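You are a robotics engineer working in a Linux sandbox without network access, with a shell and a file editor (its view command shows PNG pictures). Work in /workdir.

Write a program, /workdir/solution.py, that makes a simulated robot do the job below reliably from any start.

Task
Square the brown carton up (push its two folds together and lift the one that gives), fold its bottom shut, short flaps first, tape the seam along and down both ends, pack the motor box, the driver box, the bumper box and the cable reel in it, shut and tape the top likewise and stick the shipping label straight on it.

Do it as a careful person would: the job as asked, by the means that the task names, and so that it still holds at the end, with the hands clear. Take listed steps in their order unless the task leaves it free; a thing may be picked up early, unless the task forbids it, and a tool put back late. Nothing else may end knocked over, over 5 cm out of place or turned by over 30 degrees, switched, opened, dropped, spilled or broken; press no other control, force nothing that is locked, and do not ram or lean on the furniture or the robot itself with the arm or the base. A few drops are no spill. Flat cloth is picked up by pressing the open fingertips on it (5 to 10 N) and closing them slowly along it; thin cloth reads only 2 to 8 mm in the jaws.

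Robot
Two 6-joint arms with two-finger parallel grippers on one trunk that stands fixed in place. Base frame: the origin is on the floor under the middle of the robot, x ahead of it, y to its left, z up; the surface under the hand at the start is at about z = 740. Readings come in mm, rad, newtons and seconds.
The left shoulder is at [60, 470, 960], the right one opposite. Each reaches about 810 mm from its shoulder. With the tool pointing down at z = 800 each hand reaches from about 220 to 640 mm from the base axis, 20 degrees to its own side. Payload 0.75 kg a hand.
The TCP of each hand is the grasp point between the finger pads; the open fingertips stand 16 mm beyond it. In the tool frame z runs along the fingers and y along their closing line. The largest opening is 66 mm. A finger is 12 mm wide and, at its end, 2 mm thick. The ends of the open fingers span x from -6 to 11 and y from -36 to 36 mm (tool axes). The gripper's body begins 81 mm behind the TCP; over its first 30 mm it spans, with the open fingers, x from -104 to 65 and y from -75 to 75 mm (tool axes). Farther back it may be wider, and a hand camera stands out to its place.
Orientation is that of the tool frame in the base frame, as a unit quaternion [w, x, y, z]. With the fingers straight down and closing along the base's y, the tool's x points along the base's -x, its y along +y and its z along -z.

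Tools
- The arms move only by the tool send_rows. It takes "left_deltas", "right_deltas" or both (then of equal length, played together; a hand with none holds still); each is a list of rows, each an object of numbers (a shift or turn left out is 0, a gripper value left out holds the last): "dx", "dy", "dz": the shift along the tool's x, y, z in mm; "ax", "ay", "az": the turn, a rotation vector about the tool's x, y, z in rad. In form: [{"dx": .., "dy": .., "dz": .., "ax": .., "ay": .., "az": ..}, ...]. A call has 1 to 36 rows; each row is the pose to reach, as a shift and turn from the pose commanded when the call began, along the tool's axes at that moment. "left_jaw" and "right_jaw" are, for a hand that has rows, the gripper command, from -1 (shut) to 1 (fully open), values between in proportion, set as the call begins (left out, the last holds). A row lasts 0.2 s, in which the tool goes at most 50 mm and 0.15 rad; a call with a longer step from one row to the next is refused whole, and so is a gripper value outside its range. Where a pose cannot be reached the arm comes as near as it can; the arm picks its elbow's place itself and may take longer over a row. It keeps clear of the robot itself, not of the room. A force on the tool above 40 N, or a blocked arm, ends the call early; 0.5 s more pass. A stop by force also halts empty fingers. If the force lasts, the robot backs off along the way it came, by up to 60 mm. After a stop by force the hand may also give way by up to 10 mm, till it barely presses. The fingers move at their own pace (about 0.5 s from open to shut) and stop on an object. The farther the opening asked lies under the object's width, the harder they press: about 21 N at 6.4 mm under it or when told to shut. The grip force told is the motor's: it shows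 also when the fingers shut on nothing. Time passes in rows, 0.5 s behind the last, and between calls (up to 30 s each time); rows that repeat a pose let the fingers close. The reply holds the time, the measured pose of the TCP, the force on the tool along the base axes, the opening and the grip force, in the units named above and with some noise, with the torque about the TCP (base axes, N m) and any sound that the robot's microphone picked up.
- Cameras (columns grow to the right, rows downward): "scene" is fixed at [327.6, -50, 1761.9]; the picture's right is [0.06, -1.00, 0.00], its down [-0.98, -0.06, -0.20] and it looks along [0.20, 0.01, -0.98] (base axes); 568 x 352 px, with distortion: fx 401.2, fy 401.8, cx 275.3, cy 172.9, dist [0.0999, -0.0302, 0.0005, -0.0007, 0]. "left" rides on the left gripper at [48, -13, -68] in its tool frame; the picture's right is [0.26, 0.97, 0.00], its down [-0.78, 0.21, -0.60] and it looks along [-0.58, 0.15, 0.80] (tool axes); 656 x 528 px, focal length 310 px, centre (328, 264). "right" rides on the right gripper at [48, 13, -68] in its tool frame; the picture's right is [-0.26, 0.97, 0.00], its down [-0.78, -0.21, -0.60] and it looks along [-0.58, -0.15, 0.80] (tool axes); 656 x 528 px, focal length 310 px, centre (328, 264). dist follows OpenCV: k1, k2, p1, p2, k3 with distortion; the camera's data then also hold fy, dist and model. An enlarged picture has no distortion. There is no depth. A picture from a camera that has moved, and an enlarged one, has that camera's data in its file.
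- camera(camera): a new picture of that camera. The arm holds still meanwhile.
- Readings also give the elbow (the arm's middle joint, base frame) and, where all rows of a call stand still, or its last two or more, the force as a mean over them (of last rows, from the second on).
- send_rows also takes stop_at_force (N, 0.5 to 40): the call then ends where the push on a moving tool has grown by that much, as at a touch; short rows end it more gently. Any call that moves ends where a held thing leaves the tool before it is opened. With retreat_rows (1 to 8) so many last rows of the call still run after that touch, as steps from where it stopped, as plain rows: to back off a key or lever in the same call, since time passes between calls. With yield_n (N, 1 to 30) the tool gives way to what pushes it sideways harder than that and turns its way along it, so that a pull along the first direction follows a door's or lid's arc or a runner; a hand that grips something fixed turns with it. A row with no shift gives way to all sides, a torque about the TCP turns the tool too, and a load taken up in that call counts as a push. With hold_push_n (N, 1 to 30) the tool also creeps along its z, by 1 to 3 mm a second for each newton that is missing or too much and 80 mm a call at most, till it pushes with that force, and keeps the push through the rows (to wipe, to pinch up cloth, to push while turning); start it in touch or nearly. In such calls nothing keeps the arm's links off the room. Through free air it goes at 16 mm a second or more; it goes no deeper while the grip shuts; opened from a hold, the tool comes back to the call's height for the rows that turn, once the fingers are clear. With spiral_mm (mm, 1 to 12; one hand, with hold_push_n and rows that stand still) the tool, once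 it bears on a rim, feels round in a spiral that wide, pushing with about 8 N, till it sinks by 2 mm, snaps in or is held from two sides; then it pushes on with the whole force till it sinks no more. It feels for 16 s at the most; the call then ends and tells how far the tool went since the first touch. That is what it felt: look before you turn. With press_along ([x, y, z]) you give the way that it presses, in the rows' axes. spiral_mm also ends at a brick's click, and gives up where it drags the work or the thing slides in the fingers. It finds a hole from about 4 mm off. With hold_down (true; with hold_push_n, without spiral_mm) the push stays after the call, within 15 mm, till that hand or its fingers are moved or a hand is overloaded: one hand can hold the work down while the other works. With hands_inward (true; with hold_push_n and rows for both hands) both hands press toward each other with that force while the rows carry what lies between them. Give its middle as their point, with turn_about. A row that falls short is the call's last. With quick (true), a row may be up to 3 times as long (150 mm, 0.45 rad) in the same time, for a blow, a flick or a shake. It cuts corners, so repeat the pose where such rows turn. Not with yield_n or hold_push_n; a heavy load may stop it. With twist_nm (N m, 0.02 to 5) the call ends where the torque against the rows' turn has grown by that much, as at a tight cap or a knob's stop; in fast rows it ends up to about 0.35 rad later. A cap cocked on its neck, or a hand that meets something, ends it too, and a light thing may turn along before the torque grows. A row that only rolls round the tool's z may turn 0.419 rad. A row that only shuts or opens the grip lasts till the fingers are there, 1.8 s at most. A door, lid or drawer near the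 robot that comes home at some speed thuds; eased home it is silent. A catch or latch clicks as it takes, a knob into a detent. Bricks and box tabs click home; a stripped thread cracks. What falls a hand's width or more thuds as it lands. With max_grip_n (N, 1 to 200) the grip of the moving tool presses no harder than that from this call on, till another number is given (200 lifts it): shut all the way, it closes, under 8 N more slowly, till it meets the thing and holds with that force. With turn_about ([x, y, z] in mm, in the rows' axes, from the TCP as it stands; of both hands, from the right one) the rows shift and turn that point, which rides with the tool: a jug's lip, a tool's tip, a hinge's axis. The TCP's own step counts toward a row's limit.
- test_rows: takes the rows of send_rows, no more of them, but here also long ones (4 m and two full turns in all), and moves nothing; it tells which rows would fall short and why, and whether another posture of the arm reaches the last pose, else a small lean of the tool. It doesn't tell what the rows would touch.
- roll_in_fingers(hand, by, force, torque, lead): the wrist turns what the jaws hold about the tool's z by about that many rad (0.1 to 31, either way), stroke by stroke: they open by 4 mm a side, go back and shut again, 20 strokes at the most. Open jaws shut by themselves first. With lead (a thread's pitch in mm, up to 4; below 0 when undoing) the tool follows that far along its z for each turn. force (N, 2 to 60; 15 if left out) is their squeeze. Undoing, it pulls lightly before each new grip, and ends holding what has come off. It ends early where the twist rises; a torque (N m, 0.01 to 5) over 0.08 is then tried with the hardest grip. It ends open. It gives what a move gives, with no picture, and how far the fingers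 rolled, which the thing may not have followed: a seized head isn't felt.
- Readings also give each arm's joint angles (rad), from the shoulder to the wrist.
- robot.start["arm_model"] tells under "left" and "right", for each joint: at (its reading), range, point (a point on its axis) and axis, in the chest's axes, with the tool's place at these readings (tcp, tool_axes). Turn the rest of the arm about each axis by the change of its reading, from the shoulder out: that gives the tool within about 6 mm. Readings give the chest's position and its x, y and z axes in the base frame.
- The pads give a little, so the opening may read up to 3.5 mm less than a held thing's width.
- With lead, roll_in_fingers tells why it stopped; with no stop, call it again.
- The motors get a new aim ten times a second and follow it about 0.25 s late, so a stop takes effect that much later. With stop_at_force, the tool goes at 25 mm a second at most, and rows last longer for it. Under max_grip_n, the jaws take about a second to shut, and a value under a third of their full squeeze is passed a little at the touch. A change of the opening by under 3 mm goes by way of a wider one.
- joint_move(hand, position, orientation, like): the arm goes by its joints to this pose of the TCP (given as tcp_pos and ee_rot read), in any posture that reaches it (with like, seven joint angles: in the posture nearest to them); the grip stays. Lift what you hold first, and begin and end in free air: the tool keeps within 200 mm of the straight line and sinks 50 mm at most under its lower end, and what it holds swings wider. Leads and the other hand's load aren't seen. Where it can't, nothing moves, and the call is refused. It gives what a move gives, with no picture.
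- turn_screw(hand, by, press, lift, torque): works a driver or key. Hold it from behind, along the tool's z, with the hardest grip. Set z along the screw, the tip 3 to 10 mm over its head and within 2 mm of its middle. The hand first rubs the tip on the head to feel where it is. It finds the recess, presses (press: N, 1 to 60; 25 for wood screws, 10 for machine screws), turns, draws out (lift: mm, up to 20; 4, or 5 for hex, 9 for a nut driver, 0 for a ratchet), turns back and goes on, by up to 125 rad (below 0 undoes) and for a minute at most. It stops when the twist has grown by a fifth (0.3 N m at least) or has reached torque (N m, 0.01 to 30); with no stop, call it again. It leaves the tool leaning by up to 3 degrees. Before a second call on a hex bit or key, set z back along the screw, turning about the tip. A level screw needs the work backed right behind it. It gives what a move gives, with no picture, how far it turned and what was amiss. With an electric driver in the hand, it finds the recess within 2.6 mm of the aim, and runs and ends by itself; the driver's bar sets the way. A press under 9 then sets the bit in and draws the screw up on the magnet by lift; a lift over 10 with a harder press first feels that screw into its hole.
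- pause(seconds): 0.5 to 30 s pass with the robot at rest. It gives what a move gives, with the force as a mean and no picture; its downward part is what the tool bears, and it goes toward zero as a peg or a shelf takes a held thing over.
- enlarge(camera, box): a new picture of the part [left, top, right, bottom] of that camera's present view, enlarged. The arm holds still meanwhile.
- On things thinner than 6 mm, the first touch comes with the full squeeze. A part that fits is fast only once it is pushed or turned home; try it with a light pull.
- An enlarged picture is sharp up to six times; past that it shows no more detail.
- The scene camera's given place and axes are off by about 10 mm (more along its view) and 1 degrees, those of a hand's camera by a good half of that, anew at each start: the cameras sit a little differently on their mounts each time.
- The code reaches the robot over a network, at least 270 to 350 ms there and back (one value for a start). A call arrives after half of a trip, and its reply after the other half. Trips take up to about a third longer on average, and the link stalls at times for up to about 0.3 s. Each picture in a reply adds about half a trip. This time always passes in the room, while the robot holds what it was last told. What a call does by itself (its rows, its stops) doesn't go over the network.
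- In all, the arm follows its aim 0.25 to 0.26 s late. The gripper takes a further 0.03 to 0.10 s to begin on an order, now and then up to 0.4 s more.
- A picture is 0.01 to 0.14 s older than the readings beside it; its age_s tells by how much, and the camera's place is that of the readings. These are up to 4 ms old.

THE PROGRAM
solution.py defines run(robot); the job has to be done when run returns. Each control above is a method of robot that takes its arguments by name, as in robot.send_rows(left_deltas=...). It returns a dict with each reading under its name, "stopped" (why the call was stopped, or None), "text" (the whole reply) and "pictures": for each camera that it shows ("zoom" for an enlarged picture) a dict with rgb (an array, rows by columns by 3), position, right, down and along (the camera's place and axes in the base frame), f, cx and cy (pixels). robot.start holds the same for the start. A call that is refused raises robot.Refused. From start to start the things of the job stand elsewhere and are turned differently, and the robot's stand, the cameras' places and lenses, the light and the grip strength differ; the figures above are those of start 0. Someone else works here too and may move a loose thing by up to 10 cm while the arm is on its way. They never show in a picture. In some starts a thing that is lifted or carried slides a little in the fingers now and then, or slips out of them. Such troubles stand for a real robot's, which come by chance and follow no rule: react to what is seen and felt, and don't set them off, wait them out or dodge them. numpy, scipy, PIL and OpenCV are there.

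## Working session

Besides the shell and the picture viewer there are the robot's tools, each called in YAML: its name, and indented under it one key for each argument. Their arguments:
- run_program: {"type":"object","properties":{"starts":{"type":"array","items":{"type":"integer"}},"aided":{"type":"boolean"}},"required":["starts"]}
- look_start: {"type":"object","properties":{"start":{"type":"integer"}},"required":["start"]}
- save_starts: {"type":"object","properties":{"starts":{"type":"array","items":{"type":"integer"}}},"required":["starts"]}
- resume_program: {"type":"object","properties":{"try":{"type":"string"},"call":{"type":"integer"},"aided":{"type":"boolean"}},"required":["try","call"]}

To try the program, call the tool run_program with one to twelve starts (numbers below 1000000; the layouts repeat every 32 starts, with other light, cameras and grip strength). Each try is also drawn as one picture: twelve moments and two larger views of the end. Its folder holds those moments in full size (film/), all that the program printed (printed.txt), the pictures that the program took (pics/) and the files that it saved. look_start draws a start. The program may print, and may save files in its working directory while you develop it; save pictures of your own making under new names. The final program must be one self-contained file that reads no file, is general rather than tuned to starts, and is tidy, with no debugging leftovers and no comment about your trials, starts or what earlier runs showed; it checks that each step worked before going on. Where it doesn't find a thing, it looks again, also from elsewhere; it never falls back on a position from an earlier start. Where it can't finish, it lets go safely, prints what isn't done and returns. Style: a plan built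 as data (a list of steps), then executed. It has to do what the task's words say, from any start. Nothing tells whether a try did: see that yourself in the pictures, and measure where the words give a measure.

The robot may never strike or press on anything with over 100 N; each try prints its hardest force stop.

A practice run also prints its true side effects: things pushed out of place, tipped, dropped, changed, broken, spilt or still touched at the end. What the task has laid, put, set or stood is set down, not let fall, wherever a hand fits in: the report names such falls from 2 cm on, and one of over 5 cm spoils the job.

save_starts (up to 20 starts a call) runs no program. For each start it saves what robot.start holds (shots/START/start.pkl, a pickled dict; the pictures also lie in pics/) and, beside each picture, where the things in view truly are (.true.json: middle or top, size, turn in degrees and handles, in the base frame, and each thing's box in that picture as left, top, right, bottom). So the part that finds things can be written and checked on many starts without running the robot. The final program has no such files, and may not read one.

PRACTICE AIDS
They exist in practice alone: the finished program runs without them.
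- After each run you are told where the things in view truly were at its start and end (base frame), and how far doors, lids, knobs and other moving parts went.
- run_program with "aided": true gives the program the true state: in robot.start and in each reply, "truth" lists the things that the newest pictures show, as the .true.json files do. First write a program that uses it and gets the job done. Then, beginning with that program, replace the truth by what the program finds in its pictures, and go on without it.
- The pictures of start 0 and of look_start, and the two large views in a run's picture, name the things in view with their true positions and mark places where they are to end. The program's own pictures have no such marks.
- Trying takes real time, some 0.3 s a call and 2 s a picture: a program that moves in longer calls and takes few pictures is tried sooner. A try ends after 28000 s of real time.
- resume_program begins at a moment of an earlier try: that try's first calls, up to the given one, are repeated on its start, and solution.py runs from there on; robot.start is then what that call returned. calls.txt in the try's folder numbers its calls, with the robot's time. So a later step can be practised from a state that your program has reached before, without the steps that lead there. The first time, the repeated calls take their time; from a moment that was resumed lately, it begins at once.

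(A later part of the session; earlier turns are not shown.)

```bash
cd /workdir; cat src/a_core.py src/b_shapes.py src/c_arm.py
```

```text
import itertools
import re
from collections import namedtuple
from functools import lru_cache

import cv2
import numpy as np
from scipy.spatial.transform import Rotation

# ---------------------------------------------------------------- geometry (mm; angles in degrees unless named q)

X, Y, Z = np.eye(3)
inv, norm = np.linalg.inv, np.linalg.norm


def vec(*values):
    return np.array(values, float)


def unit(v):
    return np.asarray(v, float) / norm(v)


def sin(degrees):
    return np.sin(np.radians(degrees))


def cos(degrees):
    return np.cos(np.radians(degrees))


def heading(v):
    return np.degrees(np.arctan2(v[1], v[0]))


def wrap(degrees, period=360):
    return (degrees + period / 2) % period - period / 2


def rot(axis, degrees):
    return Rotation.from_rotvec(unit(axis) * np.radians(degrees)).as_matrix()


def frame(z, x=None, y=None):
    """Rotation with this z axis, and with its x or y axis as near as can be to the one given."""
    z = unit(z)
    x = np.cross(y, z) if x is None else x - z * np.dot(x, z)
    return np.column_stack([unit(x), np.cross(z, unit(x)), z])


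def pose(position=(0, 0, 0), rotation=np.eye(3)):
    matrix = np.eye(4)
    matrix[:3, :3], matrix[:3, 3] = rotation, position
    return matrix


def flat_pose(x, y, z, yaw):
    return pose((x, y, z), rot(Z, yaw))


def small_pose(six):
    return pose(six[:3], Rotation.from_rotvec(six[3:]).as_matrix())


def apply(matrix, points):
    return np.asarray(points, float) @ matrix[:3, :3].T + matrix[:3, 3]


def raised(matrix, height):
    return pose(height * Z) @ matrix


def backed(matrix, distance):
    return matrix @ pose(-distance * Z)


def between(a, b, t):
    turn = Rotation.from_matrix(a[:3, :3].T @ b[:3, :3]).as_rotvec()
    return pose((1 - t) * a[:3, 3] + t * b[:3, 3], a[:3, :3] @ Rotation.from_rotvec(t * turn).as_matrix())


def gap(a, b):
    """Distance and angle between two poses."""
    cosine = (np.trace(a[:3, :3].T @ b[:3, :3]) - 1) / 2
    return norm(a[:3, 3] - b[:3, 3]), np.degrees(np.arccos(np.clip(cosine, -1, 1)))


def rx(q):
    c, s = np.cos(q), np.sin(q)
    return np.array([[1, 0, 0], [0, c, -s], [0, s, c]])


def ry(q):
    c, s = np.cos(q), np.sin(q)
    return np.array([[c, 0, s], [0, 1, 0], [-s, 0, c]])


def rz(q):
    c, s = np.cos(q), np.sin(q)
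    return np.array([[c, -s, 0], [s, c, 0], [0, 0, 1]])


class Trouble(Exception):
    """A step did not go as it should."""


# ---------------------------------------------------------------- the shapes of things

Solid = namedtuple('Solid', 'place half sides')  # a prism: a block with 4 sides, a drum with more
TABLE = 740.0


def block(x, y, z, place=np.eye(4)):
    low, high = np.array([x, y, z], float).T
    return Solid(place @ pose((low + high) / 2), np.abs(high - low) / 2, 4)


def drum(x, y, radius, z):
    return block((x - radius, x + radius), (y - radius, y + radius), z)._replace(sides=32)


def moved(place, solids):
    return [solid._replace(place=place @ solid.place) for solid in solids]


@lru_cache
def unit_prism(sides):
    """Corners, face normals and edges (two corners and two faces each, the upright ones last)."""
    k = np.arange(sides)
    after, angles = (k + 1) % sides, 360 * k / sides
    ring = np.column_stack([cos(angles - 180 / sides), sin(angles - 180 / sides), 0 * k]) / cos(180 / sides)
    normals = np.vstack([np.column_stack([cos(angles), sin(angles), 0 * k]), -Z, Z])
    edges = np.hstack([[k, after, k, 0 * k + sides], [k + sides, after + sides, k, 0 * k + sides + 1],
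                       [after, after + sides, k, after]])
    return np.vstack([ring - Z, ring + Z]), normals, edges


def corners(solid):
    return apply(solid.place, unit_prism(solid.sides)[0] * solid.half)


def within(solid, points):
    return (points - solid.place[:3, 3]) @ solid.place[:3, :3]


def clearance(points, solids):
    """The least distance from these points to these solids; below 0 where one is inside."""
    least = np.inf
    for solid in solids:
        local = within(solid, points)
        out = np.abs(local) - solid.half
        if solid.sides > 4:
            out = np.column_stack([np.hypot(local[:, 0], local[:, 1]) - solid.half[0], out[:, 2]])
        least = min(least, np.min(norm(np.maximum(out, 0), axis=1) + np.minimum(out.max(1), 0)))
    return least


def carton_shape(walls, *flaps):
    """x runs to the short wall that lies uppermost in the flat carton, y to the long one that does, z to the top.

    walls is 0 when flat and 90 when square; the flaps (bottom, then top; each at +x, +y, -x, -y) are shut at 90.
    """
    across, outward = vec(-cos(walls), sin(walls), 0), vec(sin(walls), cos(walls), 0)
    solids = []
    for side, (middle, out) in enumerate([(110 * X, outward), (75 * across, Y), (-110 * X, -outward), (-75 * across, -Y)]):
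        wall = pose(middle + 2 * out, np.column_stack([out, vec(-out[1], out[0], 0), Z]))
        length, height = (110, 48) if side % 2 else (75, 44)
        solids.append(block((-2, 2), (-length, length), (-height, height), wall))
        for end, angle in zip((-1, 1), flaps[side::4]):
            hinge = wall @ pose(end * height * Z, ry(-end * np.radians(angle)))
            solids.append(block((-2, 2), (3 - length, length - 3), (0, end * 76), hinge))
    return solids


ROLLER = vec(104, -60.5, 2)


def gun_shape():
    """From the middle of the roll, x runs toward the nose and z along the roll's axis."""
    return [drum(0, 0, 53.7, (-22, 26)), drum(0, 0, 36.7, (0, 26.4)), block((-188.5, -59.5), (-36.5, -16), (-13, 14)),
            drum(*ROLLER[:2], 12, (-24, 28))]


def box_shape(length, width, height):
    return [block((-length / 2, length / 2), (-width / 2, width / 2), (-height / 2, height / 2))]


def reel_shape(length, width, height):
    top = height / 2
    return [drum(0, 0, width / 2, (top - 1.5, top)), drum(0, 0, width / 2, (-top, 1.5 - top)),
            drum(0, 0, length / 2 - 5, (1.5 - top, top - 1.5))]


def label_shape():
    """x runs along the label, away from the end that stands over the feeder's edge."""
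    return box_shape(114, 76, 0.2)


def feeder_shape():
    """In the frame of the label that lies on it."""
    return [block((-24, 84), (-59, 59), (-75.5, -1.5))]


def leaflet_shape(length):
    """From the middle of its foot, it leans back along x."""
    return [block((0, length), (-205, 205), (-2, 0), pose(6 * Z, rot(Y, -60)))]


class Thing:
    """Something on the table: its colours, its shape, and its place and form as last seen."""

    def __init__(self, name, colours, shape, form=(), height=0, yaws=range(-90, 90, 10)):
        self.name, self.colours, self.shape, self.form = name, colours.split(), shape, vec(*form)
        self.place, self.yaws = pose((450, 0, TABLE + height)), yaws

    @property
    def middle(self):
        return self.place[:3, 3]

    def solids(self):
        return moved(self.place, self.shape(*self.form))


# ---------------------------------------------------------------- the arms

HANDS = ('left', 'right')
UPPER_ARM, FOREARM, HAND_LENGTH = 305.9, 300.0, 199.8
ELBOW_CRANK = np.arctan2(60, 300)
WRIST_TO_TOOL = np.array([[0, 0, 1.0], [0, 1, 0], [-1, 0, 0]])
Q_MIN = vec(-3.054, -1.815, 0.035, -3.054, -1.833, -3.054)
Q_MAX = vec(3.054, 1.222, 3.107, 3.054, 2.199, 3.054)
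STIFFNESS = vec(80, 250, 210, 80, 45, 11) * 1000  # N mm per rad
TIP = 16.0  # how far the fingertips stand beyond the TCP


def lean(azimuth, tilt):
    """A direction that is tilted from straight down toward an azimuth."""
    return vec(cos(azimuth) * sin(tilt), sin(azimuth) * sin(tilt), -cos(tilt))


def attitude(azimuth=0, tilt=0, spin=0):
    """The fingers straight down, spun about the vertical, then tilted toward an azimuth."""
    return rot(vec(sin(azimuth), -cos(azimuth), 0), tilt) @ rot(Z, spin) @ frame(-Z, y=Y)


def tip(point, rotation, spot=(0, 0, TIP)):
    """The tool pose that has a spot of the fingers, by default their very end, at this point."""
    return pose(point, rotation) @ pose(-vec(*spot))


class Arm:
    """Kinematics of one arm, with the errors of its joints' zeros, its sag and its friction."""

    def __init__(self, name):
        self.name = name
        self.side = 1 if name == 'left' else -1
        self.shoulder = vec(60, 470 * self.side, 960)
        self.q_error, self.base_error = np.zeros(6), np.zeros(3)
        sight = frame(vec(-0.58, 0.15 * self.side, 0.80), x=vec(0.26 * self.side, 0.97, 0))
        self.mount = self.told_mount = pose((48, -13 * self.side, -68), sight)
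        self.load = (0.0, np.zeros(3))  # weight held, and where it acts in the tool frame
        self.goal = self.q_goal = self.sent = None  # pose wanted, readings wanted, pose last commanded
        self.rub = np.zeros(6)  # the way that each joint last moved
        self.push = np.zeros(3)
        self.contact = np.zeros(3)  # where in the tool frame a push acts
        self.adrift = False  # the pose last commanded is known only roughly

    def chain(self, q):
        """Tool pose, joint axes and points on them, as the robot reckons them from its readings."""
        s = -self.side
        waist = rz(s * q[0])
        elbow = self.shoulder + waist @ ry(q[1] + ELBOW_CRANK)[:, 2] * UPPER_ARM
        fore = waist @ ry(q[1] + q[2] - np.pi / 2)
        wrist = elbow + fore[:, 0] * FOREARM
        rolled = fore @ rx(s * q[3])
        hand = rolled @ ry(q[4]) @ rx(s * q[5])
        axes = np.array([s * Z, waist[:, 1], waist[:, 1], s * fore[:, 0], rolled[:, 1], s * hand[:, 0]])
        points = np.array([self.shoulder, self.shoulder, elbow, wrist, wrist, wrist])
        return pose(wrist + hand[:, 0] * HAND_LENGTH, hand @ WRIST_TO_TOOL), axes, points

    def true_pose(self, q):
        return pose(self.base_error) @ self.chain(q + self.q_error)[0]

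    def hand_parts(self, width):
        """Corners of the two fingers, the rail, both cameras and the wrist, in the tool frame."""
        fingers = [np.array([(3.5 + x * breadth, side * (width / 2 + y * depth), z)
                             for z, breadth, depth in ((TIP, 6, 2), (-52, 30, 32), (-70, 30, 32))
                             for x in (-1, 1) for y in (0, 1)]) for side in (1, -1)]
        blocks = [((-20, 20), (-76, 76), (-96, -70)), ((36, 65), vec(-14, 14) - 13 * self.side, (-94, -68)),
                  ((-115, -45), (-26, 26), (-135, -90)), ((-45, 26), (-32, 32), (-220, -96))]
        return fingers + [corners(block(*spans)) for spans in blocks]

    def parts(self, q, width):
        """Corners of the parts of the hand, of the forearm and of the upper arm."""
        tool, _, points = self.chain(q + self.q_error)
        links = [corners(block((-32, 32), (-32, 32), (-20, norm(b - a) + 20), pose(a, frame(b - a, x=Z + X / 100))))
                 for a, b in (points[2:4], points[1:3])]
        return [self.base_error + part for part in [apply(tool, part) for part in self.hand_parts(width)] + links]

    def postures(self, target):
        """Joint readings at which the tool truly has this pose: wrist bent down, then wrist bent up."""
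        s = -self.side
        wrist = target[:3, 3] - self.base_error - target[:3, 2] * HAND_LENGTH - self.shoulder
        reach = norm(wrist)
        if not 100 < reach < UPPER_ARM + FOREARM - 2:
            return []
        waist = np.arctan2(wrist[1], wrist[0])
        q1 = (np.arctan2(np.hypot(*wrist[:2]), wrist[2]) - ELBOW_CRANK
              - np.arccos((UPPER_ARM ** 2 + reach ** 2 - FOREARM ** 2) / (2 * UPPER_ARM * reach)))
        q2 = ELBOW_CRANK + np.arccos((reach ** 2 - UPPER_ARM ** 2 - FOREARM ** 2) / (2 * UPPER_ARM * FOREARM))
        rest = (rz(waist) @ ry(q1 + q2 - np.pi / 2)).T @ target[:3, :3] @ WRIST_TO_TOOL.T
        bend = np.arccos(np.clip(rest[0, 0], -1, 1))
        return [vec(s * waist, q1, q2, s * np.arctan2(k * rest[1, 0], -k * rest[2, 0]), k * bend,
                    s * np.arctan2(k * rest[0, 1], k * rest[0, 2])) - self.q_error for k in (1, -1)]

    def solve(self, target, near, wrist_up=None):
        options = self.postures(target)
        if not options:
            raise Trouble(f'the {self.name} arm cannot reach {np.round(target[:3, 3])}')
        if wrist_up is not None:
            return options[wrist_up]
        return min(options, key=lambda q: np.abs(q - near).sum())

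    def command(self, q, push):
        """The pose to command so that the joints come to q and the tool exerts this force."""
        self.rub = np.clip(self.rub + (q - self.q_goal) / 0.004, -1, 1)
        self.q_goal = q
        tool, axes, points = self.chain(q)
        upper, fore, along, across = (axes @ np.cross(v, -Z) for v in (
            unit(points[2] - points[1]), unit(points[3] - points[2]), tool[:3, 2], tool[:3, 0]))
        sag = (vec(0, 17, 0, 0, 0, 0) * upper + vec(0, 12.3, 9.9, 0, 0, 0) * fore
               + vec(0, 3, 3.6, 10.5, 6.8, 0) * along + vec(0, -1.3, 1.5, -1.6, -2.5, 0) * across) / 1000
        weight, where = self.load
        sag -= weight * np.cross(axes, apply(tool, where) - points)[:, 2] / STIFFNESS
        effort = np.cross(axes, apply(tool, self.contact) - points) @ push / STIFFNESS - sag
        friction = vec(4.6, 3.6, 6.3, 5, 3.8, 7.4) / 1000 + vec(0, 0.48, 0.45, 0, 0, 0) * np.abs(effort)
        return self.chain(q + effort + friction * self.rub)[0]
```

```bash
cd /workdir; cat src/d_sight.py src/e_rig.py
```

```text
# ---------------------------------------------------------------- pictures

# Logarithms of red over green, blue over green and brightness, less those of the table.
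COLOURS = dict(table=(0, 0, -0.1), brown=(0.12, -0.11, -0.5), white=(-0.08, 0.19, 0.1), pink=(0.24, 0.28, -0.3),
               blue=(-0.55, 0.7, -0.7), red=(0.9, 0.08, -1.1), orange=(0.36, -0.55, -0.6), green=(-0.7, 0, -0.7),
               dark=(-0.1, 0.22, -1.5))


def sample(image, pixels, outside=None):
    """The image's values at a table of pixels."""
    border = dict(borderMode=cv2.BORDER_REPLICATE) if outside is None else dict(borderValue=(outside,) * 3)
    return cv2.remap(np.float32(image), np.float32(np.clip(pixels, -9, 9999)), None, cv2.INTER_LINEAR, **border)


def painted(shape, point_sets):
    """A mask of the convex hulls of these sets of pixels."""
    mask = np.zeros(shape, np.uint8)
    for points in point_sets:
        cv2.fillConvexPoly(mask, cv2.convexHull(np.int32(np.clip(points, -3e4, 3e4) * 8)), 1, shift=3)
    return mask


def grown(mask, pixels):
    return cv2.dilate(np.uint8(mask), np.ones((2 * pixels + 1,) * 2, np.uint8))


class View:
    """A picture, the lens and place of the camera that took it, and how the arms stood."""

    def __init__(self, camera, picture, q, widths):
        self.camera, self.q, self.widths = camera, q, widths
        self.place = self.told = pose(picture['position'], frame(vec(*picture['along']), x=vec(*picture['right'])))
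        self.focal = vec(picture['f'], picture.get('fy') or picture['f'])
        self.centre = vec(picture['cx'], picture['cy']) - 0.5
        self.dist = None if picture.get('dist') is None else vec(*picture['dist'])
        red, green, blue = cv2.split(np.log(cv2.GaussianBlur(np.float32(picture['rgb']), (0, 0), 0.8) + 4))
        self.tones, self.shape = np.dstack([red - green, blue - green, green]), green.shape
        self.shades = np.sqrt(cv2.GaussianBlur(np.float32(picture['rgb']), (0, 0), 0.7) / 128)
        self.colours = self.dim = self.hidden = None

    def distort(self, plain):
        if self.dist is None:
            return plain
        k1, k2, p1, p2, k3 = self.dist
        x, y = plain[..., 0], plain[..., 1]
        r = np.minimum(x * x + y * y, 2)
        gain = 1 + r * (k1 + r * (k2 + r * k3))
        return np.stack([x * gain + 2 * p1 * x * y + p2 * (r + 2 * x * x),
                         y * gain + 2 * p2 * x * y + p1 * (r + 2 * y * y)], -1)

    def pixels(self, points):
        local = (points - self.place[:3, 3]) @ self.place[:3, :3]
        return self.centre + self.focal * self.distort(local[..., :2] / np.maximum(local[..., 2:], 1.0))

    def tones_at(self, points):
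        tones = sample(self.tones, self.pixels(points)[None], np.nan)[0]
        return tones[np.isfinite(tones[:, 0])]

    def sort_colours(self, table):
        """Name each pixel's colour. The exposure changes, so the table's brightness is brought up to date."""
        bare = norm(self.tones[..., :2] - table[:2], axis=2) < 0.04
        if bare.mean() > 0.03:
            table[2] = np.percentile(self.tones[bare, 2], 65)
        self.dim = self.tones[..., 2] < table[2] - 0.9
        weighed = np.float32((self.tones - table) * (1, 0.8, 0.15))
        self.colours = np.argmin([np.square(weighed - np.float32(vec(*colour) * (1, 0.8, 0.15))).sum(2)
                                  for colour in COLOURS.values()], 0)

    def coloured(self, *names):
        return np.isin(self.colours, [list(COLOURS).index(name) for name in names])

    def mask_out(self, parts):
        ahead = [part for part in parts if np.median((part - self.place[:3, 3]) @ self.place[:3, 2]) > 20]
        body = painted(self.shape, map(self.pixels, ahead))
        black = np.uint8(self.coloured('dark') | (self.camera in HANDS) & self.dim) & grown(body, 30)
        black = cv2.morphologyEx(black, cv2.MORPH_OPEN, np.ones((5, 5), np.uint8)) | 1 - grown(1 - body, 10)
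        self.hidden = grown(cv2.morphologyEx(black, cv2.MORPH_CLOSE, np.ones((9, 9), np.uint8)), 3)

    def on_level(self, points, z):
        """Where the lines of sight through these points meet a level plane."""
        eye = self.place[:3, 3]
        return eye + (points - eye) * ((z - eye[2]) / np.minimum(points[..., 2:] - eye[2], -1))


def grid(low, high, step, z):
    x, y = np.meshgrid(np.arange(low[0], high[0], step), np.arange(low[1], high[1], step))
    return np.dstack([x, y, 0 * x + z])


def spot(view, thing, radius, yaws, others=()):
    """Put the thing where, within a radius and turned by one of the yaws, its outline best covers its colours.

    Returns how well it does, up to 1. What other solids cover does not count as its colour.
    """
    z, solids = thing.middle[2], thing.solids()
    size = max(norm(view.on_level(corners(solid), z) - thing.middle, axis=1).max() for solid in solids)
    step = max(1.5, size / 50)
    half, rim = int(1.2 * size / step) + 8, 4
    reach = half + int(radius / step)
    points = grid(thing.middle - reach * step, thing.middle + (reach + 0.5) * step, step, z)
    taken = painted(view.shape, [view.pixels(corners(solid)) for solid in others])
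    own = np.where(view.hidden | grown(taken, 2), 0.3, view.coloured(*thing.colours))
    own, best = sample(own, view.pixels(points), 0.3), (-1, thing.place)
    for yaw in yaws:
        turn = flat_pose(*thing.middle, yaw) @ pose(-thing.middle)
        inside = painted((2 * half + 1,) * 2, [(view.on_level(corners(solid), z) - thing.middle)[:, :2] / step + half
                                               for solid in moved(turn, solids)])
        around = grown(inside, rim) - inside
        scores = cv2.matchTemplate(own, np.float32(inside / inside.sum() - around / around.sum()), cv2.TM_CCORR)
        _, score, _, (column, row) = cv2.minMaxLoc(scores)
        if score > best[0]:
            best = score, pose(points[row + half, column + half] - thing.middle) @ turn @ thing.place
    thing.place = best[1]
    return best[0]


def outline(view, solids, others, spacing=7):
    """Points on the edges in view: the solid that each belongs to, its place in it, and the edge's normal in the picture."""
    eye, rows = view.place[:3, 3], []
    for index, solid in enumerate(solids):
        ends, normals, (a, b, one, other) = unit_prism(solid.sides)
        facing = normals @ (within(solid, eye) / solid.half) > 1
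        smooth = (solid.sides > 4) & (other < solid.sides)
        shown = np.where(smooth, facing[one] ^ facing[other], facing[one] | facing[other])
        a, b = ends[a[shown]] * solid.half, ends[b[shown]] * solid.half
        first, last = (ray / norm(ray, axis=1, keepdims=True) for ray in (a - within(solid, eye), b - within(solid, eye)))
        run = np.cumsum(np.append(0, norm(first - last, axis=1) * view.focal[0]))
        edge, share = np.divmod(np.interp(np.arange(spacing / 2, run[-1], spacing), run, np.arange(len(run))), 1)
        a, b = a[np.int32(edge)], b[np.int32(edge)]
        local = a + (b - a) * share[:, None]
        rows.append(np.column_stack([0 * edge + index, local / solid.half, apply(solid.place, local),
                                     apply(solid.place, local + (b - a) / 100)]))
    rows = np.vstack(rows)
    index, points = np.int32(rows[:, 0]), rows[:, 4:7]
    pixels = view.pixels(points)
    along = view.pixels(rows[:, 7:]) - pixels
    keep = np.all((pixels > 3) & (pixels < vec(*view.shape[::-1]) - 4), 1)
    keep[keep] = view.hidden[tuple(np.int32(pixels[keep].T[::-1]))] == 0
    for number, solid in enumerate([*solids, *others]):
        normals = unit_prism(solid.sides)[1] / (solid.half + 0.3)
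        start = within(solid, points) @ normals.T
        slope = normals @ within(solid, eye) - start + 1e-12
        crossing = (1 - start) / slope
        keep &= (index == number) | (np.where(slope < 0, crossing, 0).max(1, initial=0)
                                     > np.where(slope > 0, crossing, 1).min(1, initial=1))
    return index[keep], rows[keep, 1:4], along[keep, ::-1] * (1, -1) / norm(along[keep], axis=1, keepdims=True)


class Edges:
    """The edges that a picture shows within reach of those of a thing: of its colours, or of any kind."""

    def __init__(self, view, thing, reach, by_colour, others):
        solids = thing.solids()
        self.view, self.thing = view, thing
        self.index, self.local, self.normals = outline(view, solids, others)
        self.pixels = view.pixels(self.points(solids))
        self.offsets = self.weights = np.zeros((0, 2 * reach + 1))
        if not len(self.index):
            return
        steps = np.arange(-reach - 4, reach + 5)
        lines = self.pixels[:, None] + self.normals[:, None] * steps[:, None]
        strip = [lines + self.normals[:, None, ::-1] * (k, -k) for k in (-2.5, -1.2, 0, 1.2, 2.5)]
        if by_colour:
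            inside = sample(painted(view.shape, [view.pixels(corners(solid)) for solid in solids]), lines)
            own = cv2.GaussianBlur(np.float32(view.coloured(*thing.colours)), (0, 0), 1.5)
            profile = np.mean([sample(own, line) for line in strip], 0)
            strength = (profile[:, 6:] - profile[:, :-6]) * np.round(inside[:, [reach + 6]] - inside[:, [reach + 2]])
            faint, clear = 0.4, 0.8
        else:
            profile = np.mean([sample(view.shades, line) for line in strip], 0)
            change = profile[:, 4:-2] - profile[:, 2:-4]
            strength = norm(2.5 * change - 1.5 * change.mean(2, keepdims=True), axis=2)
            faint, clear = 0.025, 0.08
        before, here, after = strength[:, :-2], strength[:, 1:-1], strength[:, 2:]
        peak = (here > before) & (here >= after) & (sample(view.hidden, lines[:, 4:-4], 1) == 0)
        self.offsets = steps[4:-4] + peak * (after - before) / np.maximum(4 * here - 2 * before - 2 * after, 1e-6)
        self.weights = peak * np.clip((here - faint) / (clear - faint), 0, 1)

    def points(self, solids):
        places = np.array([solid.place * [*solid.half, 1] for solid in solids])[self.index]
        return np.einsum('nij,nj->ni', places[:, :3, :3], self.local) + places[:, :3, 3]

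    def shifts(self, solids):
        return np.sum((self.view.pixels(self.points(solids)) - self.pixels) * self.normals, 1)


COARSE, FINE = ((14, True), (6, False), (3, False)), ((8, False), (4, False))


def adjust(sightings, change, spread, rounds, others=(), first=None):
    """Find the numbers, likely to lie within spread, with which change() brings the things' edges onto the pictures'.

    Returns the share of the edge points of each sighting (view, thing) that the picture bears out.
    """
    things = list(dict.fromkeys(thing for _, thing in sightings))
    axes = np.diag(spread)[np.asarray(spread) > 0]
    value = np.zeros(len(axes)) if first is None else first / spread

    def shifts(trial):
        change(trial @ axes)
        solids = {thing: thing.solids() for thing in things}
        return np.concatenate([edges.shifts(solids[edges.thing]) for edges in found])

    for reach, by_colour in rounds:
        found = [Edges(view, thing, reach, by_colour,
                       [*others, *(solid for other in things if other is not thing for solid in other.solids())])
                 for view, thing in sightings]
        offsets, weights = np.vstack([edges.offsets for edges in found]), np.vstack([edges.weights for edges in found])
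        slopes = np.column_stack([shifts(value + 1e-4 * axis) * 1e4 for axis in np.eye(len(axes))])
        step = np.zeros(len(axes))
        for blur in np.geomspace(0.6 * reach, max(0.7, reach / 8), 12):
            pull = weights * np.exp(-0.5 * ((offsets - (slopes @ step)[:, None]) / blur) ** 2)
            total = pull.sum(1) + 1e-9
            weighed = slopes.T * (total / (total + 0.2) / (2 + blur ** 2))
            step = np.linalg.solve(weighed @ slopes + np.eye(len(axes)), weighed @ ((pull * offsets).sum(1) / total) - value)
        value += step
        misses = np.abs(offsets - shifts(value)[:, None])
    borne = np.any((weights > 0.2) & (misses < 1.3), 1)
    return [part.sum() / max(len(part), 12) for part in np.split(borne, np.cumsum([len(e.index) for e in found])[:-1])]


def refine(thing, views, spread=(10, 10, 0, 0, 0, 0.1), form_spread=0, rounds=COARSE, others=()):
    """Fit a thing's place (shifts in mm, turns in rad) and form to these pictures."""
    place, form = thing.place, thing.form

    def change(numbers):
        thing.place = pose(place[:3, 3]) @ small_pose(numbers[:6]) @ pose(rotation=place[:3, :3])
        thing.form = form + numbers[6:]

    return np.mean(adjust([(view, thing) for view in views], change, [*spread, *(0 * form + form_spread)], rounds, others))


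def calibrate(rig, sightings, rounds):
    """Fit the errors of the joints' zeros and of the cameras' places, together with the places of the things seen."""
    places = {thing: thing.place for _, thing in sightings}
    views = list(dict.fromkeys(view for view, _ in sightings))

    def change(numbers):
        rig.set_errors(numbers[:36])
        for (thing, place), (x, y, yaw) in zip(places.items(), numbers[36:].reshape(-1, 3)):
            thing.place = flat_pose(*(place[:3, 3] + (x, y, 0)), yaw) @ pose(rotation=place[:3, :3])
        for view, play in zip(views, numbers[-6 * len(views):].reshape(-1, 6)):
            view.place = rig.camera_place(view) @ small_pose(play * (view.camera in HANDS))

    arm = [0.015, 0.005, 0.005, 0.04, 0.04, 0.06, 5, 5, 3, 5, 5, 5, 0.01, 0.01, 0.01]
    spread = arm * 2 + [10, 10, 15, 0.017, 0.017, 0.017] + [40, 40, 5] * len(places) + ([0.4] * 3 + [0.002] * 3) * len(views)
    return adjust(sightings, change, spread, rounds, first=np.pad(rig.errors, (0, len(spread) - 36)))


# ---------------------------------------------------------------- the robot

class Rig:
    """The robot, spoken to in true poses."""

    def __init__(self, robot):
        self.robot, self.reading = robot, robot.start
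        self.arms = {name: Arm(name) for name in HANDS}
        self.errors, self.scene_error = np.zeros(36), np.eye(4)
        self.table_tones = {}
        for name in HANDS:
            self.adopt(name)

    def call(self, tool, **arguments):
        reply = getattr(self.robot, tool)(**arguments)
        if 'left_tcp_pos' in reply:
            self.reading = reply
        return reply

    def q(self, hand):
        return np.delete(self.reading[hand + '_joint angles'], 2)

    def where(self, hand):
        return self.arms[hand].true_pose(self.q(hand))

    def width(self, hand):
        return self.reading[hand + '_width']

    def adopt(self, hand):
        """Take the place that the arm has got to as its goal."""
        arm = self.arms[hand]
        arm.q_goal, arm.goal, arm.push = self.q(hand), self.where(hand), np.zeros(3)
        arm.sent, arm.adrift = arm.command(arm.q_goal, arm.push), True

    def jump(self, hand, target, wrist_up=False):
        """Go through free air by the joints."""
        arm = self.arms[hand]
        q = arm.postures(target)[wrist_up]
        arm.goal, arm.push, arm.sent = target, np.zeros(3), arm.command(q, np.zeros(3))
        arm.adrift = False
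        turn = np.roll(Rotation.from_matrix(arm.sent[:3, :3]).as_quat(), 1)
        return self.call('joint_move', hand=hand, position=arm.sent[:3, 3].tolist(), orientation=turn.tolist(),
                         like=np.insert(q, 2, 0).tolist())

    def move(self, speed=160, turn=32, rest=0, push=None, holding=False, **options):
        """Take left= and right= through their poses in step; push= gives the forces to end with."""
        paths = {hand: options.pop(hand) for hand in HANDS if hand in options}
        paths = {hand: path if isinstance(path, list) else [path] for hand, path in paths.items()}
        legs = max(map(len, paths.values()))
        paths = {hand: [self.arms[hand].goal] + path + path[-1:] * (legs - len(path)) for hand, path in paths.items()}
        rows = []
        for leg in range(legs):
            size = max(np.max(np.divide(gap(*path[leg:leg + 2]), (speed, turn))) for path in paths.values())
            count = max(1, int(np.ceil(size / 0.2 - 1e-6)))
            rows += [{hand: between(*path[leg:leg + 2], (i + 1) / count) for hand, path in paths.items()}
                     for i in range(count)]
        forces = {hand: np.linspace(self.arms[hand].push, (push or {}).get(hand, np.zeros(3)), min(len(rows), 4) + 1)[1:]
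                  for hand in paths}
        rows += rows[-1:] * rest
        first = 0
        while first < len(rows):
            for hand in paths:
                arm = self.arms[hand]
                origin, deltas = inv(arm.sent), []
                for i in range(first, min(first + 36, len(rows))):
                    arm.goal, arm.push = rows[i][hand], forces[hand][min(i, len(forces[hand]) - 1)]
                    wanted = arm.command(arm.solve(arm.goal, arm.q_goal), arm.push)
                    arm.sent = between(arm.sent, wanted, 1 / max(1, *np.divide(gap(arm.sent, wanted), (49, 8.4))))
                    step = origin @ arm.sent
                    values = [*step[:3, 3], *Rotation.from_matrix(step[:3, :3]).as_rotvec()]
                    deltas.append(dict(zip(('dx', 'dy', 'dz', 'ax', 'ay', 'az'), map(float, values))))
                options[hand + '_deltas'] = deltas
            stopped = self.call('send_rows', **options)['stopped']
            if stopped:
                for hand in paths:
                    self.adopt(hand)
                if holding or 'held thing' not in stopped:
                    raise Trouble(f'a move was stopped: {stopped}')
            first += max(1, int(re.search(r'\d+|$', stopped).group() or 36)) if stopped else 36

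    def travel(self, wrist_up=False, **options):
        """Take left= and right= to their poses with all joints turning evenly."""
        ends = {hand: (self.arms[hand].q_goal, self.arms[hand].solve(options[hand], vec(0, 0, 0, 0, 0, 0), wrist_up))
                for hand in HANDS if hand in options}
        for count in (1, 2, 3, 4, 6, 8, 10, 12, 15, 18, 22, 27, 33, 40, 50, 65, 90):
            for hand, (first, last) in ends.items():
                options[hand] = [self.arms[hand].true_pose(q) for q in np.linspace(first, last, count + 1)]
            if all(np.all(np.less(gap(a, b), (40, 7))) for hand in ends for a, b in zip(options[hand], options[hand][1:])):
                break
        self.move(speed=200, turn=35, **options)
        for hand in ends:
            if self.arms[hand].adrift:
                self.jump(hand, self.arms[hand].goal, wrist_up)

    def jaws(self, rest=2, **options):
        """Set the openings of left= and right=, in mm."""
        for hand in HANDS:
            if hand in options:
                options[hand + '_jaw'] = float(np.clip(options[hand] / 33 - 1, -1, 1))
                options[hand] = self.arms[hand].goal
        self.move(rest=rest, push={hand: arm.push for hand, arm in self.arms.items()}, **options)

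    def set_errors(self, errors):
        self.errors, self.scene_error = errors, small_pose(errors[30:])
        for arm, own in zip(self.arms.values(), errors[:30].reshape(2, 15)):
            arm.q_error, arm.base_error, arm.mount = own[:6], own[6:9], arm.told_mount @ small_pose(own[9:])
            arm.goal = arm.true_pose(arm.q_goal)

    def camera_place(self, view):
        if view.camera == 'scene':
            return view.told @ self.scene_error
        arm = self.arms[view.camera]
        return arm.true_pose(view.q[view.camera]) @ arm.mount

    def develop(self, view):
        """Work out where a picture was taken, what colours it shows and what the robot hides in it."""
        view.place = self.camera_place(view)
        if view.camera in self.table_tones:
            view.sort_colours(self.table_tones[view.camera])
            view.mask_out([part for hand, arm in self.arms.items()
                           for part in arm.parts(view.q[hand], view.widths[hand])[:2 if hand == view.camera else None]])
        return view

    def view(self, camera, box=None):
        if box is None:
            picture = self.call('camera', camera=camera)['pictures'][camera]
        else:
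            picture = self.call('enlarge', camera=camera, box=[int(v) for v in box])['pictures']['zoom']
        return self.develop(View(camera, picture, {hand: self.q(hand) for hand in HANDS},
                                 {hand: self.width(hand) for hand in HANDS}))
```

```bash
cd /workdir; cat dev/dbg.py; cat tools/dry.py; cat tools/mk.sh tools/last.sh tools/mont.py; cat dev/off.py
```

```text
# ================= development helpers
import os, pickle, time, re
np.set_printoptions(precision=1, suppress=True, linewidth=200)
START = int(re.search(r'start(\d+)', os.getcwd()).group(1)) if 'start' in os.getcwd() else 0
VAR = START // 32
KNOWN = {0: ([-21.5,-4.5,4.5,70,-12,0],[-.5,3.6,1],[2,.5,2,-6.3,-41,0],[-7.6,.3,1]),
         9: ([-2,-2.3,3,9.4,39.7,0],[8.7,.5,0],[-3,-.6,.9,11.4,18.5,0],[4.2,-.5,.3]),
         10: ([-19,1,2,44,7,0],[2,1.7,2],[7,10,0,-29,10,0],[0,1.4,6])}
SHOTS = []
class Dev(Rig):
    def __init__(s, robot, prev=None, known=True):
        s.n = 0; s.log = {}; s.truth = {}; s.fresh = {}; s.mem = {}; s.t0 = time.time(); s.quiet = False
        Rig.__init__(s, robot)
        if prev:
            d = pickle.load(open(f'/workdir/runs/{prev[0]}/state.pkl', 'rb'))
            s.n = prev[1]; s.log = {k: v for k, v in d.items() if k <= prev[1]}
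            arms, s.mem, s.reading, s.truth, s.scene_error, s.first = pickle.loads(d[prev[1]])
            for h in HANDS: s.arms[h].__dict__.update(arms[h])
            robot.start.setdefault('pictures', {}); robot.start['pictures']['scene'] = dict(s.first, rgb=np.zeros((352, 568, 3), np.uint8))
        else:
            s.first = {k: v for k, v in robot.start['pictures']['scene'].items() if k != 'rgb'}
            f = f'/workdir/dev/cal/{START % 32}.pkl'
            k = pickle.load(open(f, 'rb')) if os.path.exists(f) else KNOWN.get(START % 32)
            if known and k:
                for h, a, b in (('left', k[0], k[1]), ('right', k[2], k[3])):
                    s.arms[h].q_error = vec(*a) / 1000; s.arms[h].base_error = vec(*b); s.adopt(h)
        s.see(robot.start)
        if not prev:
            for h in HANDS: s.jump(h, raised(s.where(h), 15))
    def see(s, r):
        if r.get('truth'): s.fresh = {t['name']: t for t in r['truth']}; s.truth.update(s.fresh)
    def call(s, tool, **k):
        r = Rig.call(s, tool, **k); s.n += 1; s.see(r)
        for c, p in (r.get('pictures') or {}).items():
            SHOTS.append(dict(n=s.n, camera=k.get('camera', c), picture={a: b for a, b in p.items() if a != 'rgb'}, reading={a: b for a, b in s.reading.items() if a not in ('pictures', 'truth', 'text', 'arm_model')}, truth=r.get('truth')))
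        if getattr(s.robot, 'dry', False) is True:
            for h in HANDS: s.reading[h + '_joint angles'] = np.insert(s.arms[h].q_goal, 2, 0)
        elif re.search('short|reach|clear', r.get('text', '')): print('   TEXT', s.n, ' '.join(l for l in r['text'].splitlines() if re.search('short|reach|clear', l))[:300])
        if r.get('heard'): print('   HEARD', s.n, r['heard'], ' '.join(l for l in r['text'].splitlines() if 'heard' in l.lower())[:160])
        s.save(); return r
    def save(s):
        s.log[s.n] = pickle.dumps(({h: s.arms[h].__dict__ for h in HANDS}, s.mem, {k: v for k, v in s.reading.items() if k not in ('pictures', 'truth', 'text', 'arm_model')}, s.truth, s.scene_error, s.first))
        global LAST; LAST = s
    def show(s, tag='', hands=HANDS):
        o = f"[{s.n} t={s.reading['time']:.0f}] {tag}"
        for h in hands:
            m = s.where(h); g = s.arms[h].goal
            o += f" |{h[0]} p{np.round(m[:3,3]).astype(int)} e{m[:3,3]-g[:3,3]} F{np.round(s.reading[h+'_ft_force']).astype(int)} w{s.width(h)}"
        print(re.sub(r'\[ +', '[', re.sub(' +', ' ', o)))
    def move(s, tag=None, **k):
        hands = [h for h in HANDS if h in k]
        try: Rig.move(s, **k)
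        except Trouble as e:
            s.save(); s.show('STOP ' + str(tag), hands); raise
        if tag is not None: s.show(tag, hands)
    def hlook(s, h, p, size=200):
        v = View(dict(rgb=None, f=310, cx=328, cy=264), s.where(h) @ s.arms[h].mount)
        u = v.pixels(p); hh = size / 2 * 310 / apply(inv(v.place), p)[2]; ww = hh * 656 / 528
        return s.view(h, [max(0, u[0] - ww), max(0, u[1] - hh), min(656, u[0] + ww), min(528, u[1] + hh)])
    def carton(s, pos=False):
        o = '   '
        for n, t in sorted(s.fresh.items()):
            if not n.startswith('brown'): continue
            k = ''.join(w[0] for w in n[13:].replace(' flap', '').replace('bottom', 'B').replace('top', 'T').split())
            o += f" {k}:" + (f"{t['now']:.0f}" if 'now' in t else f"y{t.get('yaw')}t{t.get('tilt')}")
            if pos or 'now' not in t: o += str([int(x) for x in t.get('centre', t.get('top'))]).replace(' ', '')
        print(o)
    def peek(s, p=(430, -150, 800), size=450, pos=False):
        s.close_up(vec(*p), size); s.carton(pos)
_solve = Arm.solve
def solve(self, target, near, wrist_up=None):
    q = _solve(self, target, near, wrist_up)
    if wrist_up is not None: return q
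    if (q < Q_MIN + .02).any() or (q > Q_MAX - .02).any() or np.abs(q - near).max() > .6: print('LIMIT/JUMP', self.name, target[:3, 3], np.round(q, 2).tolist(), np.round(near, 2).tolist())
    return q
Arm.solve = solve
def tip(p, R, off=(0, 0, TIP)): return pose(p, R) @ pose(-vec(*off))
def lean(az, tilt): return vec(cos(az) * sin(tilt), sin(az) * sin(tilt), -cos(tilt))
DOWN = frame(-Z, y=Y)
def run(robot):
    try: main(robot)
    except Exception:
        import traceback; print('\n'.join(l[:170] for l in traceback.format_exc().splitlines() if l.strip()[:1] not in '^~')[-600:])
    pickle.dump(SHOTS, open('shots.pkl', 'wb'))
    try: pickle.dump(LAST.log, open('state.pkl', 'wb'))
    except Exception as e: print(e)
    print(' ' * 3000)
def guninfo(b, tag=''):
    g = b.fresh.get('red tape gun')
    if not g: return print('   no gun')
    I = inv(b.where('right') @ inv(b.mem['grip']))
    print('   gun', tag, 'centre', apply(I, g['centre']) + (36.5, 9.5, 0), 'handle', apply(I, g['handles'][0]) + (130, 26.4, 0), 'yaw', g['yaw'], 'tilt', g['tilt'], [n for n in b.fresh if 'tape' in n and 'gun' not in n])
def regrip(b):
    g = b.fresh['red tape gun']; I = inv(b.where('right')); c, h = apply(I, g['centre']), apply(I, g['handles'][0])
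    x = unit((c - h) * (1, 0, 1)); y = Y * np.sign(b.mem['grip'][1, 1]); R = np.column_stack([x, y, np.cross(x, y)])
    b.mem['grip'] = inv(pose((c + h) / 2, R) @ pose((83.2, 18, 0))); print('   grip', b.mem['grip'][:3, 3], b.mem['grip'][:3, 2] * 100)
    return b.mem['grip']
def aim(b, h, eye, target, x=-Z):
    m = b.arms[h].mount; v = unit(m[:3, 2] - 0.3 * m[:3, 1]); R = frame(vec(*target) - eye, x=x) @ frame(v, x=X).T
    return pose(eye - R @ m[:3, 3], R)
SIDES = ('left', 'back', 'right', 'front')
def true_carton(b):
    """K pose (x to left wall, y to back wall, z to top), wall angle, flap angles"""
    T = b.fresh; n = 'brown carton '
    th = [T[n + k + ' wall']['now'] if k != 'back' else 180 - T[n + k + ' wall']['now'] for k in SIDES[:3] if n + k + ' wall' in T]
    if not th: return b.mem.get('K', pose((450, -150, 864))), 90, {}
    th = th[0]; u = vec(-cos(th), sin(th), 0); m = vec(sin(th), cos(th), 0)
    mid = dict(left=110 * X + 2 * m, right=-110 * X - 2 * m, back=75 * u + 2 * Y, front=-75 * u - 2 * Y)
    A, B, fl = [], [], {}
    for k in SIDES:
        for e, s in (('bottom', -1), ('top', 1)):
            t = T.get(f'{n}{k} {e} flap')
            if t: A.append(mid[k] + s * Z * (44 if k in ('left', 'right') else 48)); B.append(t['pivot']); fl[k[0] + e[0].upper()] = t['now']
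        t = T.get(f'{n}{k} wall' if k != 'front' else n[:-1])
        if t: A.append(mid[k]); B.append(t['centre'])
    A, B = np.array(A), np.array(B); R = Rotation.align_vectors(B - B.mean(0), A - A.mean(0))[0].as_matrix()
    return pose(B.mean(0) - R @ A.mean(0), R), th, fl
def dry(b): return getattr(b.robot, 'dry', False) is True
def look(b, p=(450, -150, 850), size=480):
    b.close_up(vec(*p), size); K, th, fl = true_carton(b)
    if getattr(b.robot, 'dry', False) is True: return b.mem.get('K', K)
    print('   K', np.round(K[:3, 3], 1).tolist(), 'x', np.round(K[:3, 0], 2).tolist(), 'z', np.round(K[:3, 2], 2).tolist(), 'th', th, ' '.join(f'{k}{v:.0f}' for k, v in fl.items() if abs(v) > 1.5), [n for n in b.fresh if 'tape' in n and 'gun' not in n] or '')
    b.mem['K'] = K; b.save()
    return K
def hand(az, tilt, spin): return rot(vec(sin(az), -cos(az), 0), tilt) @ rot(Z, spin) @ DOWN
def face(K, z=None):
    x = K[:3, 0] * np.sign(K[0, 0]); return flat_pose(*K[:2, 3], K[2, 3] + 48 if z is None else z, heading(x))
ROLLER = vec(105, -61, 0)
def gunpose(F, grip, x, z, a=0, y=0): return F @ pose((x, y, z), rot(Y, a) @ np.column_stack([-Z, X, -Y])) @ pose(-ROLLER) @ grip
def roller(b, F): 
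    M = inv(F) @ b.where('right') @ inv(b.mem['grip']); print('   roller', apply(M, ROLLER), 'axis', M[:3, 2] * 57.3)
import sys,os,pickle,json,io,contextlib,importlib.util,numpy as np
st=int(sys.argv[1])%32
os.makedirs(f'/tmp/dry_start{sys.argv[1]}',exist_ok=True); os.chdir(f'/tmp/dry_start{sys.argv[1]}')
spec=importlib.util.spec_from_file_location('sol','/workdir/solution.py'); S=importlib.util.module_from_spec(spec); sys.modules['sol']=S; spec.loader.exec_module(S)
class Mock:
    dry=True
    class Refused(Exception): pass
    def __init__(s):
        s.start=pickle.load(open(f'/workdir/shots/{st}/start.pkl','rb'))
        s.start['truth']=[t for c in('scene','left','right') for t in json.load(open(f'/workdir/shots/{st}/pics/000_{c}.true.json'))['things']]
        s.s=dict(s.start); s.s['pictures']=dict(s.s['pictures'],zoom=s.s['pictures']['scene']); s.s['stopped']=None; s.s.pop('truth')
        if 'prev=' in open('/workdir/dev/exp.py').read(): s.start.pop('truth')
    def __getattr__(s,n): return lambda **k: dict(s.s)
o=io.StringIO()
with contextlib.redirect_stdout(o): S.run(Mock())
L=o.getvalue().splitlines()
bad=[l[:200] for l in L if any(k in l for k in('Trouble','LIMIT','Error','File "','COLL','DRY'))]
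print('\n'.join(bad[:14]) if bad else 'dry ok')
#!/bin/bash
# mk.sh START : solution.py = src + dev helpers + stdin, then dry run
cd /workdir; cat src/[a-y]_*.py dev/dbg.py > solution.py; tee dev/exp.py >> solution.py; for s in "$@"; do python3 tools/dry.py $s; done
#!/bin/bash
# last.sh cols width [sed range] : logs of the newest run (all its starts, or S=start) and a montage of its pictures
cd /workdir; N=$(ls runs | tail -1 | cut -c1-3); date +%T; F=""; rm -f v/a.png
for R in runs/${N}_start${S:-*}; do echo $R; grep -v '^ *$' $R/printed.txt | cut -c1-${W:-260}; F="$F $(ls $R/pics/*.png | grep -v '/000_' | sed -n "${3:-1,99p}")"; done
[ -n "${F// /}" ] && tools/mont.py v/a.png ${1:-4} ${2:-400} $F
#!/usr/bin/env python3
import sys,os
from PIL import Image, ImageDraw
# mont.py out cols width files...
out,cols,w=sys.argv[1],int(sys.argv[2]),int(sys.argv[3]); fs=sys.argv[4:]
ims=[]
for f in fs:
    im=Image.open(f).convert('RGB'); im=im.resize((w,int(im.height*w/im.width)),Image.LANCZOS)
    ImageDraw.Draw(im).text((3,3),f.replace('runs/','').replace('pics/','')[-34:],fill=(255,255,0)); ims.append(im)
rows=[ims[i:i+cols] for i in range(0,len(ims),cols)]
H=sum(max(i.height for i in r) for r in rows)
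W=Image.new('RGB',(w*cols,H)); y=0
for r in rows:
    for k,i in enumerate(r): W.paste(i,(k*w,y))
    y+=max(i.height for i in r)
W.save(out)
# offline helpers: exec(open('dev/off.py').read())
import os; os.environ['OMP_NUM_THREADS'] = os.environ['OPENBLAS_NUM_THREADS'] = '1'
import glob, pickle, json, time, sys
from PIL import Image
for _f in sorted(glob.glob('/workdir/src/[a-y]_*.py')): exec(compile(open(_f).read(), _f, 'exec'))
np.set_printoptions(precision=1, suppress=True, linewidth=200)
def things(s):
    T = {}
    for c in ('scene', 'left', 'right'):
        for t in json.load(open(f'/workdir/shots/{s}/pics/000_{c}.true.json'))['things']: T[t['name']] = t
    return T
def start(s): return pickle.load(open(f'/workdir/shots/{s}/start.pkl', 'rb'))
class Stub:
    def __init__(s, st): s.start = st
def shots(run):
    S = pickle.load(open(f'/workdir/runs/{run}/shots.pkl', 'rb'))
    F = sorted((f for f in glob.glob(f'/workdir/runs/{run}/pics/*.png') if '/000_' not in f), key=lambda f: int(os.path.basename(f).split('_')[0]))[-len(S):]
    for s, f in zip(S, F): s['picture']['rgb'] = np.array(Image.open(f).convert('RGB')); s['file'] = f
    return S
def sheet(ims, cols, w, out='/workdir/v/a.png'):
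    ims = [np.dstack([np.uint8(np.clip(i, 0, 1) * 255)] * 3) if i.ndim == 2 else i for i in ims]
    ims = [cv2.resize(i, (w, i.shape[0] * w // i.shape[1]), interpolation=cv2.INTER_AREA) for i in ims]
    rows = [ims[i:i + cols] for i in range(0, len(ims), cols)]
    W = np.zeros((sum(max(len(i) for i in r) for r in rows), w * cols, 3), np.uint8); y = 0
    for r in rows:
        for k, i in enumerate(r): W[y:y + len(i), k * w:k * w + w] = i
        y += max(len(i) for i in r)
    Image.fromarray(W).save(out)
def true_flat(T):
    t = T['brown carton inside']; return flat_pose(*t['top'][:2], TABLE, t['yaw'] + 90) @ pose((42, 0, 0))
if os.path.exists('/workdir/v/a.png'): os.remove('/workdir/v/a.png')
def mkview(rig, s):
    r = s['reading']; v = View(s['camera'], s['picture'], {h: np.delete(r[h + '_joint angles'], 2) for h in HANDS}, {h: r[h + '_width'] for h in HANDS}); v.rgb = s['picture']['rgb']; v.truth = {t['name']: t for t in s.get('truth') or []}
    return rig.develop(v)
PAL = np.uint8([(200, 200, 150), (130, 80, 30), (255, 255, 255), (255, 120, 200), (0, 80, 255), (255, 0, 0), (255, 140, 0), (0, 200, 0), (0, 0, 0)])
def labels(v): return np.uint8(PAL[v.colours] * (1 - .5 * v.hidden[..., None]) + v.hidden[..., None] * (0, 60, 60))
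def draw(v, ts, k=2, crop=None):
    im = cv2.resize(v.rgb, None, fx=k, fy=k, interpolation=cv2.INTER_CUBIC); P = []
    for t in ts:
        e = Edges(v, t, 2, False, [s for o in ts if o is not t for s in o.solids()]); P += list(e.pixels)
        for p, ok in zip(e.pixels, np.any((e.weights > .2) & (abs(e.offsets) < 1.3), 1)): cv2.circle(im, tuple(np.int32(np.round((p + .5) * k - .5))), k // 2 + 1, (0, 255, 0) if ok else (255, 0, 255), -1)
    if crop and P:
        c = (np.min(P, 0) + np.max(P, 0)) / 2 * k; r = int(np.ptp(P, axis=0).max() * k * .6); im = cv2.getRectSubPix(im, (2 * r, 2 * r), tuple(np.round(c) + .5))
    return im
```

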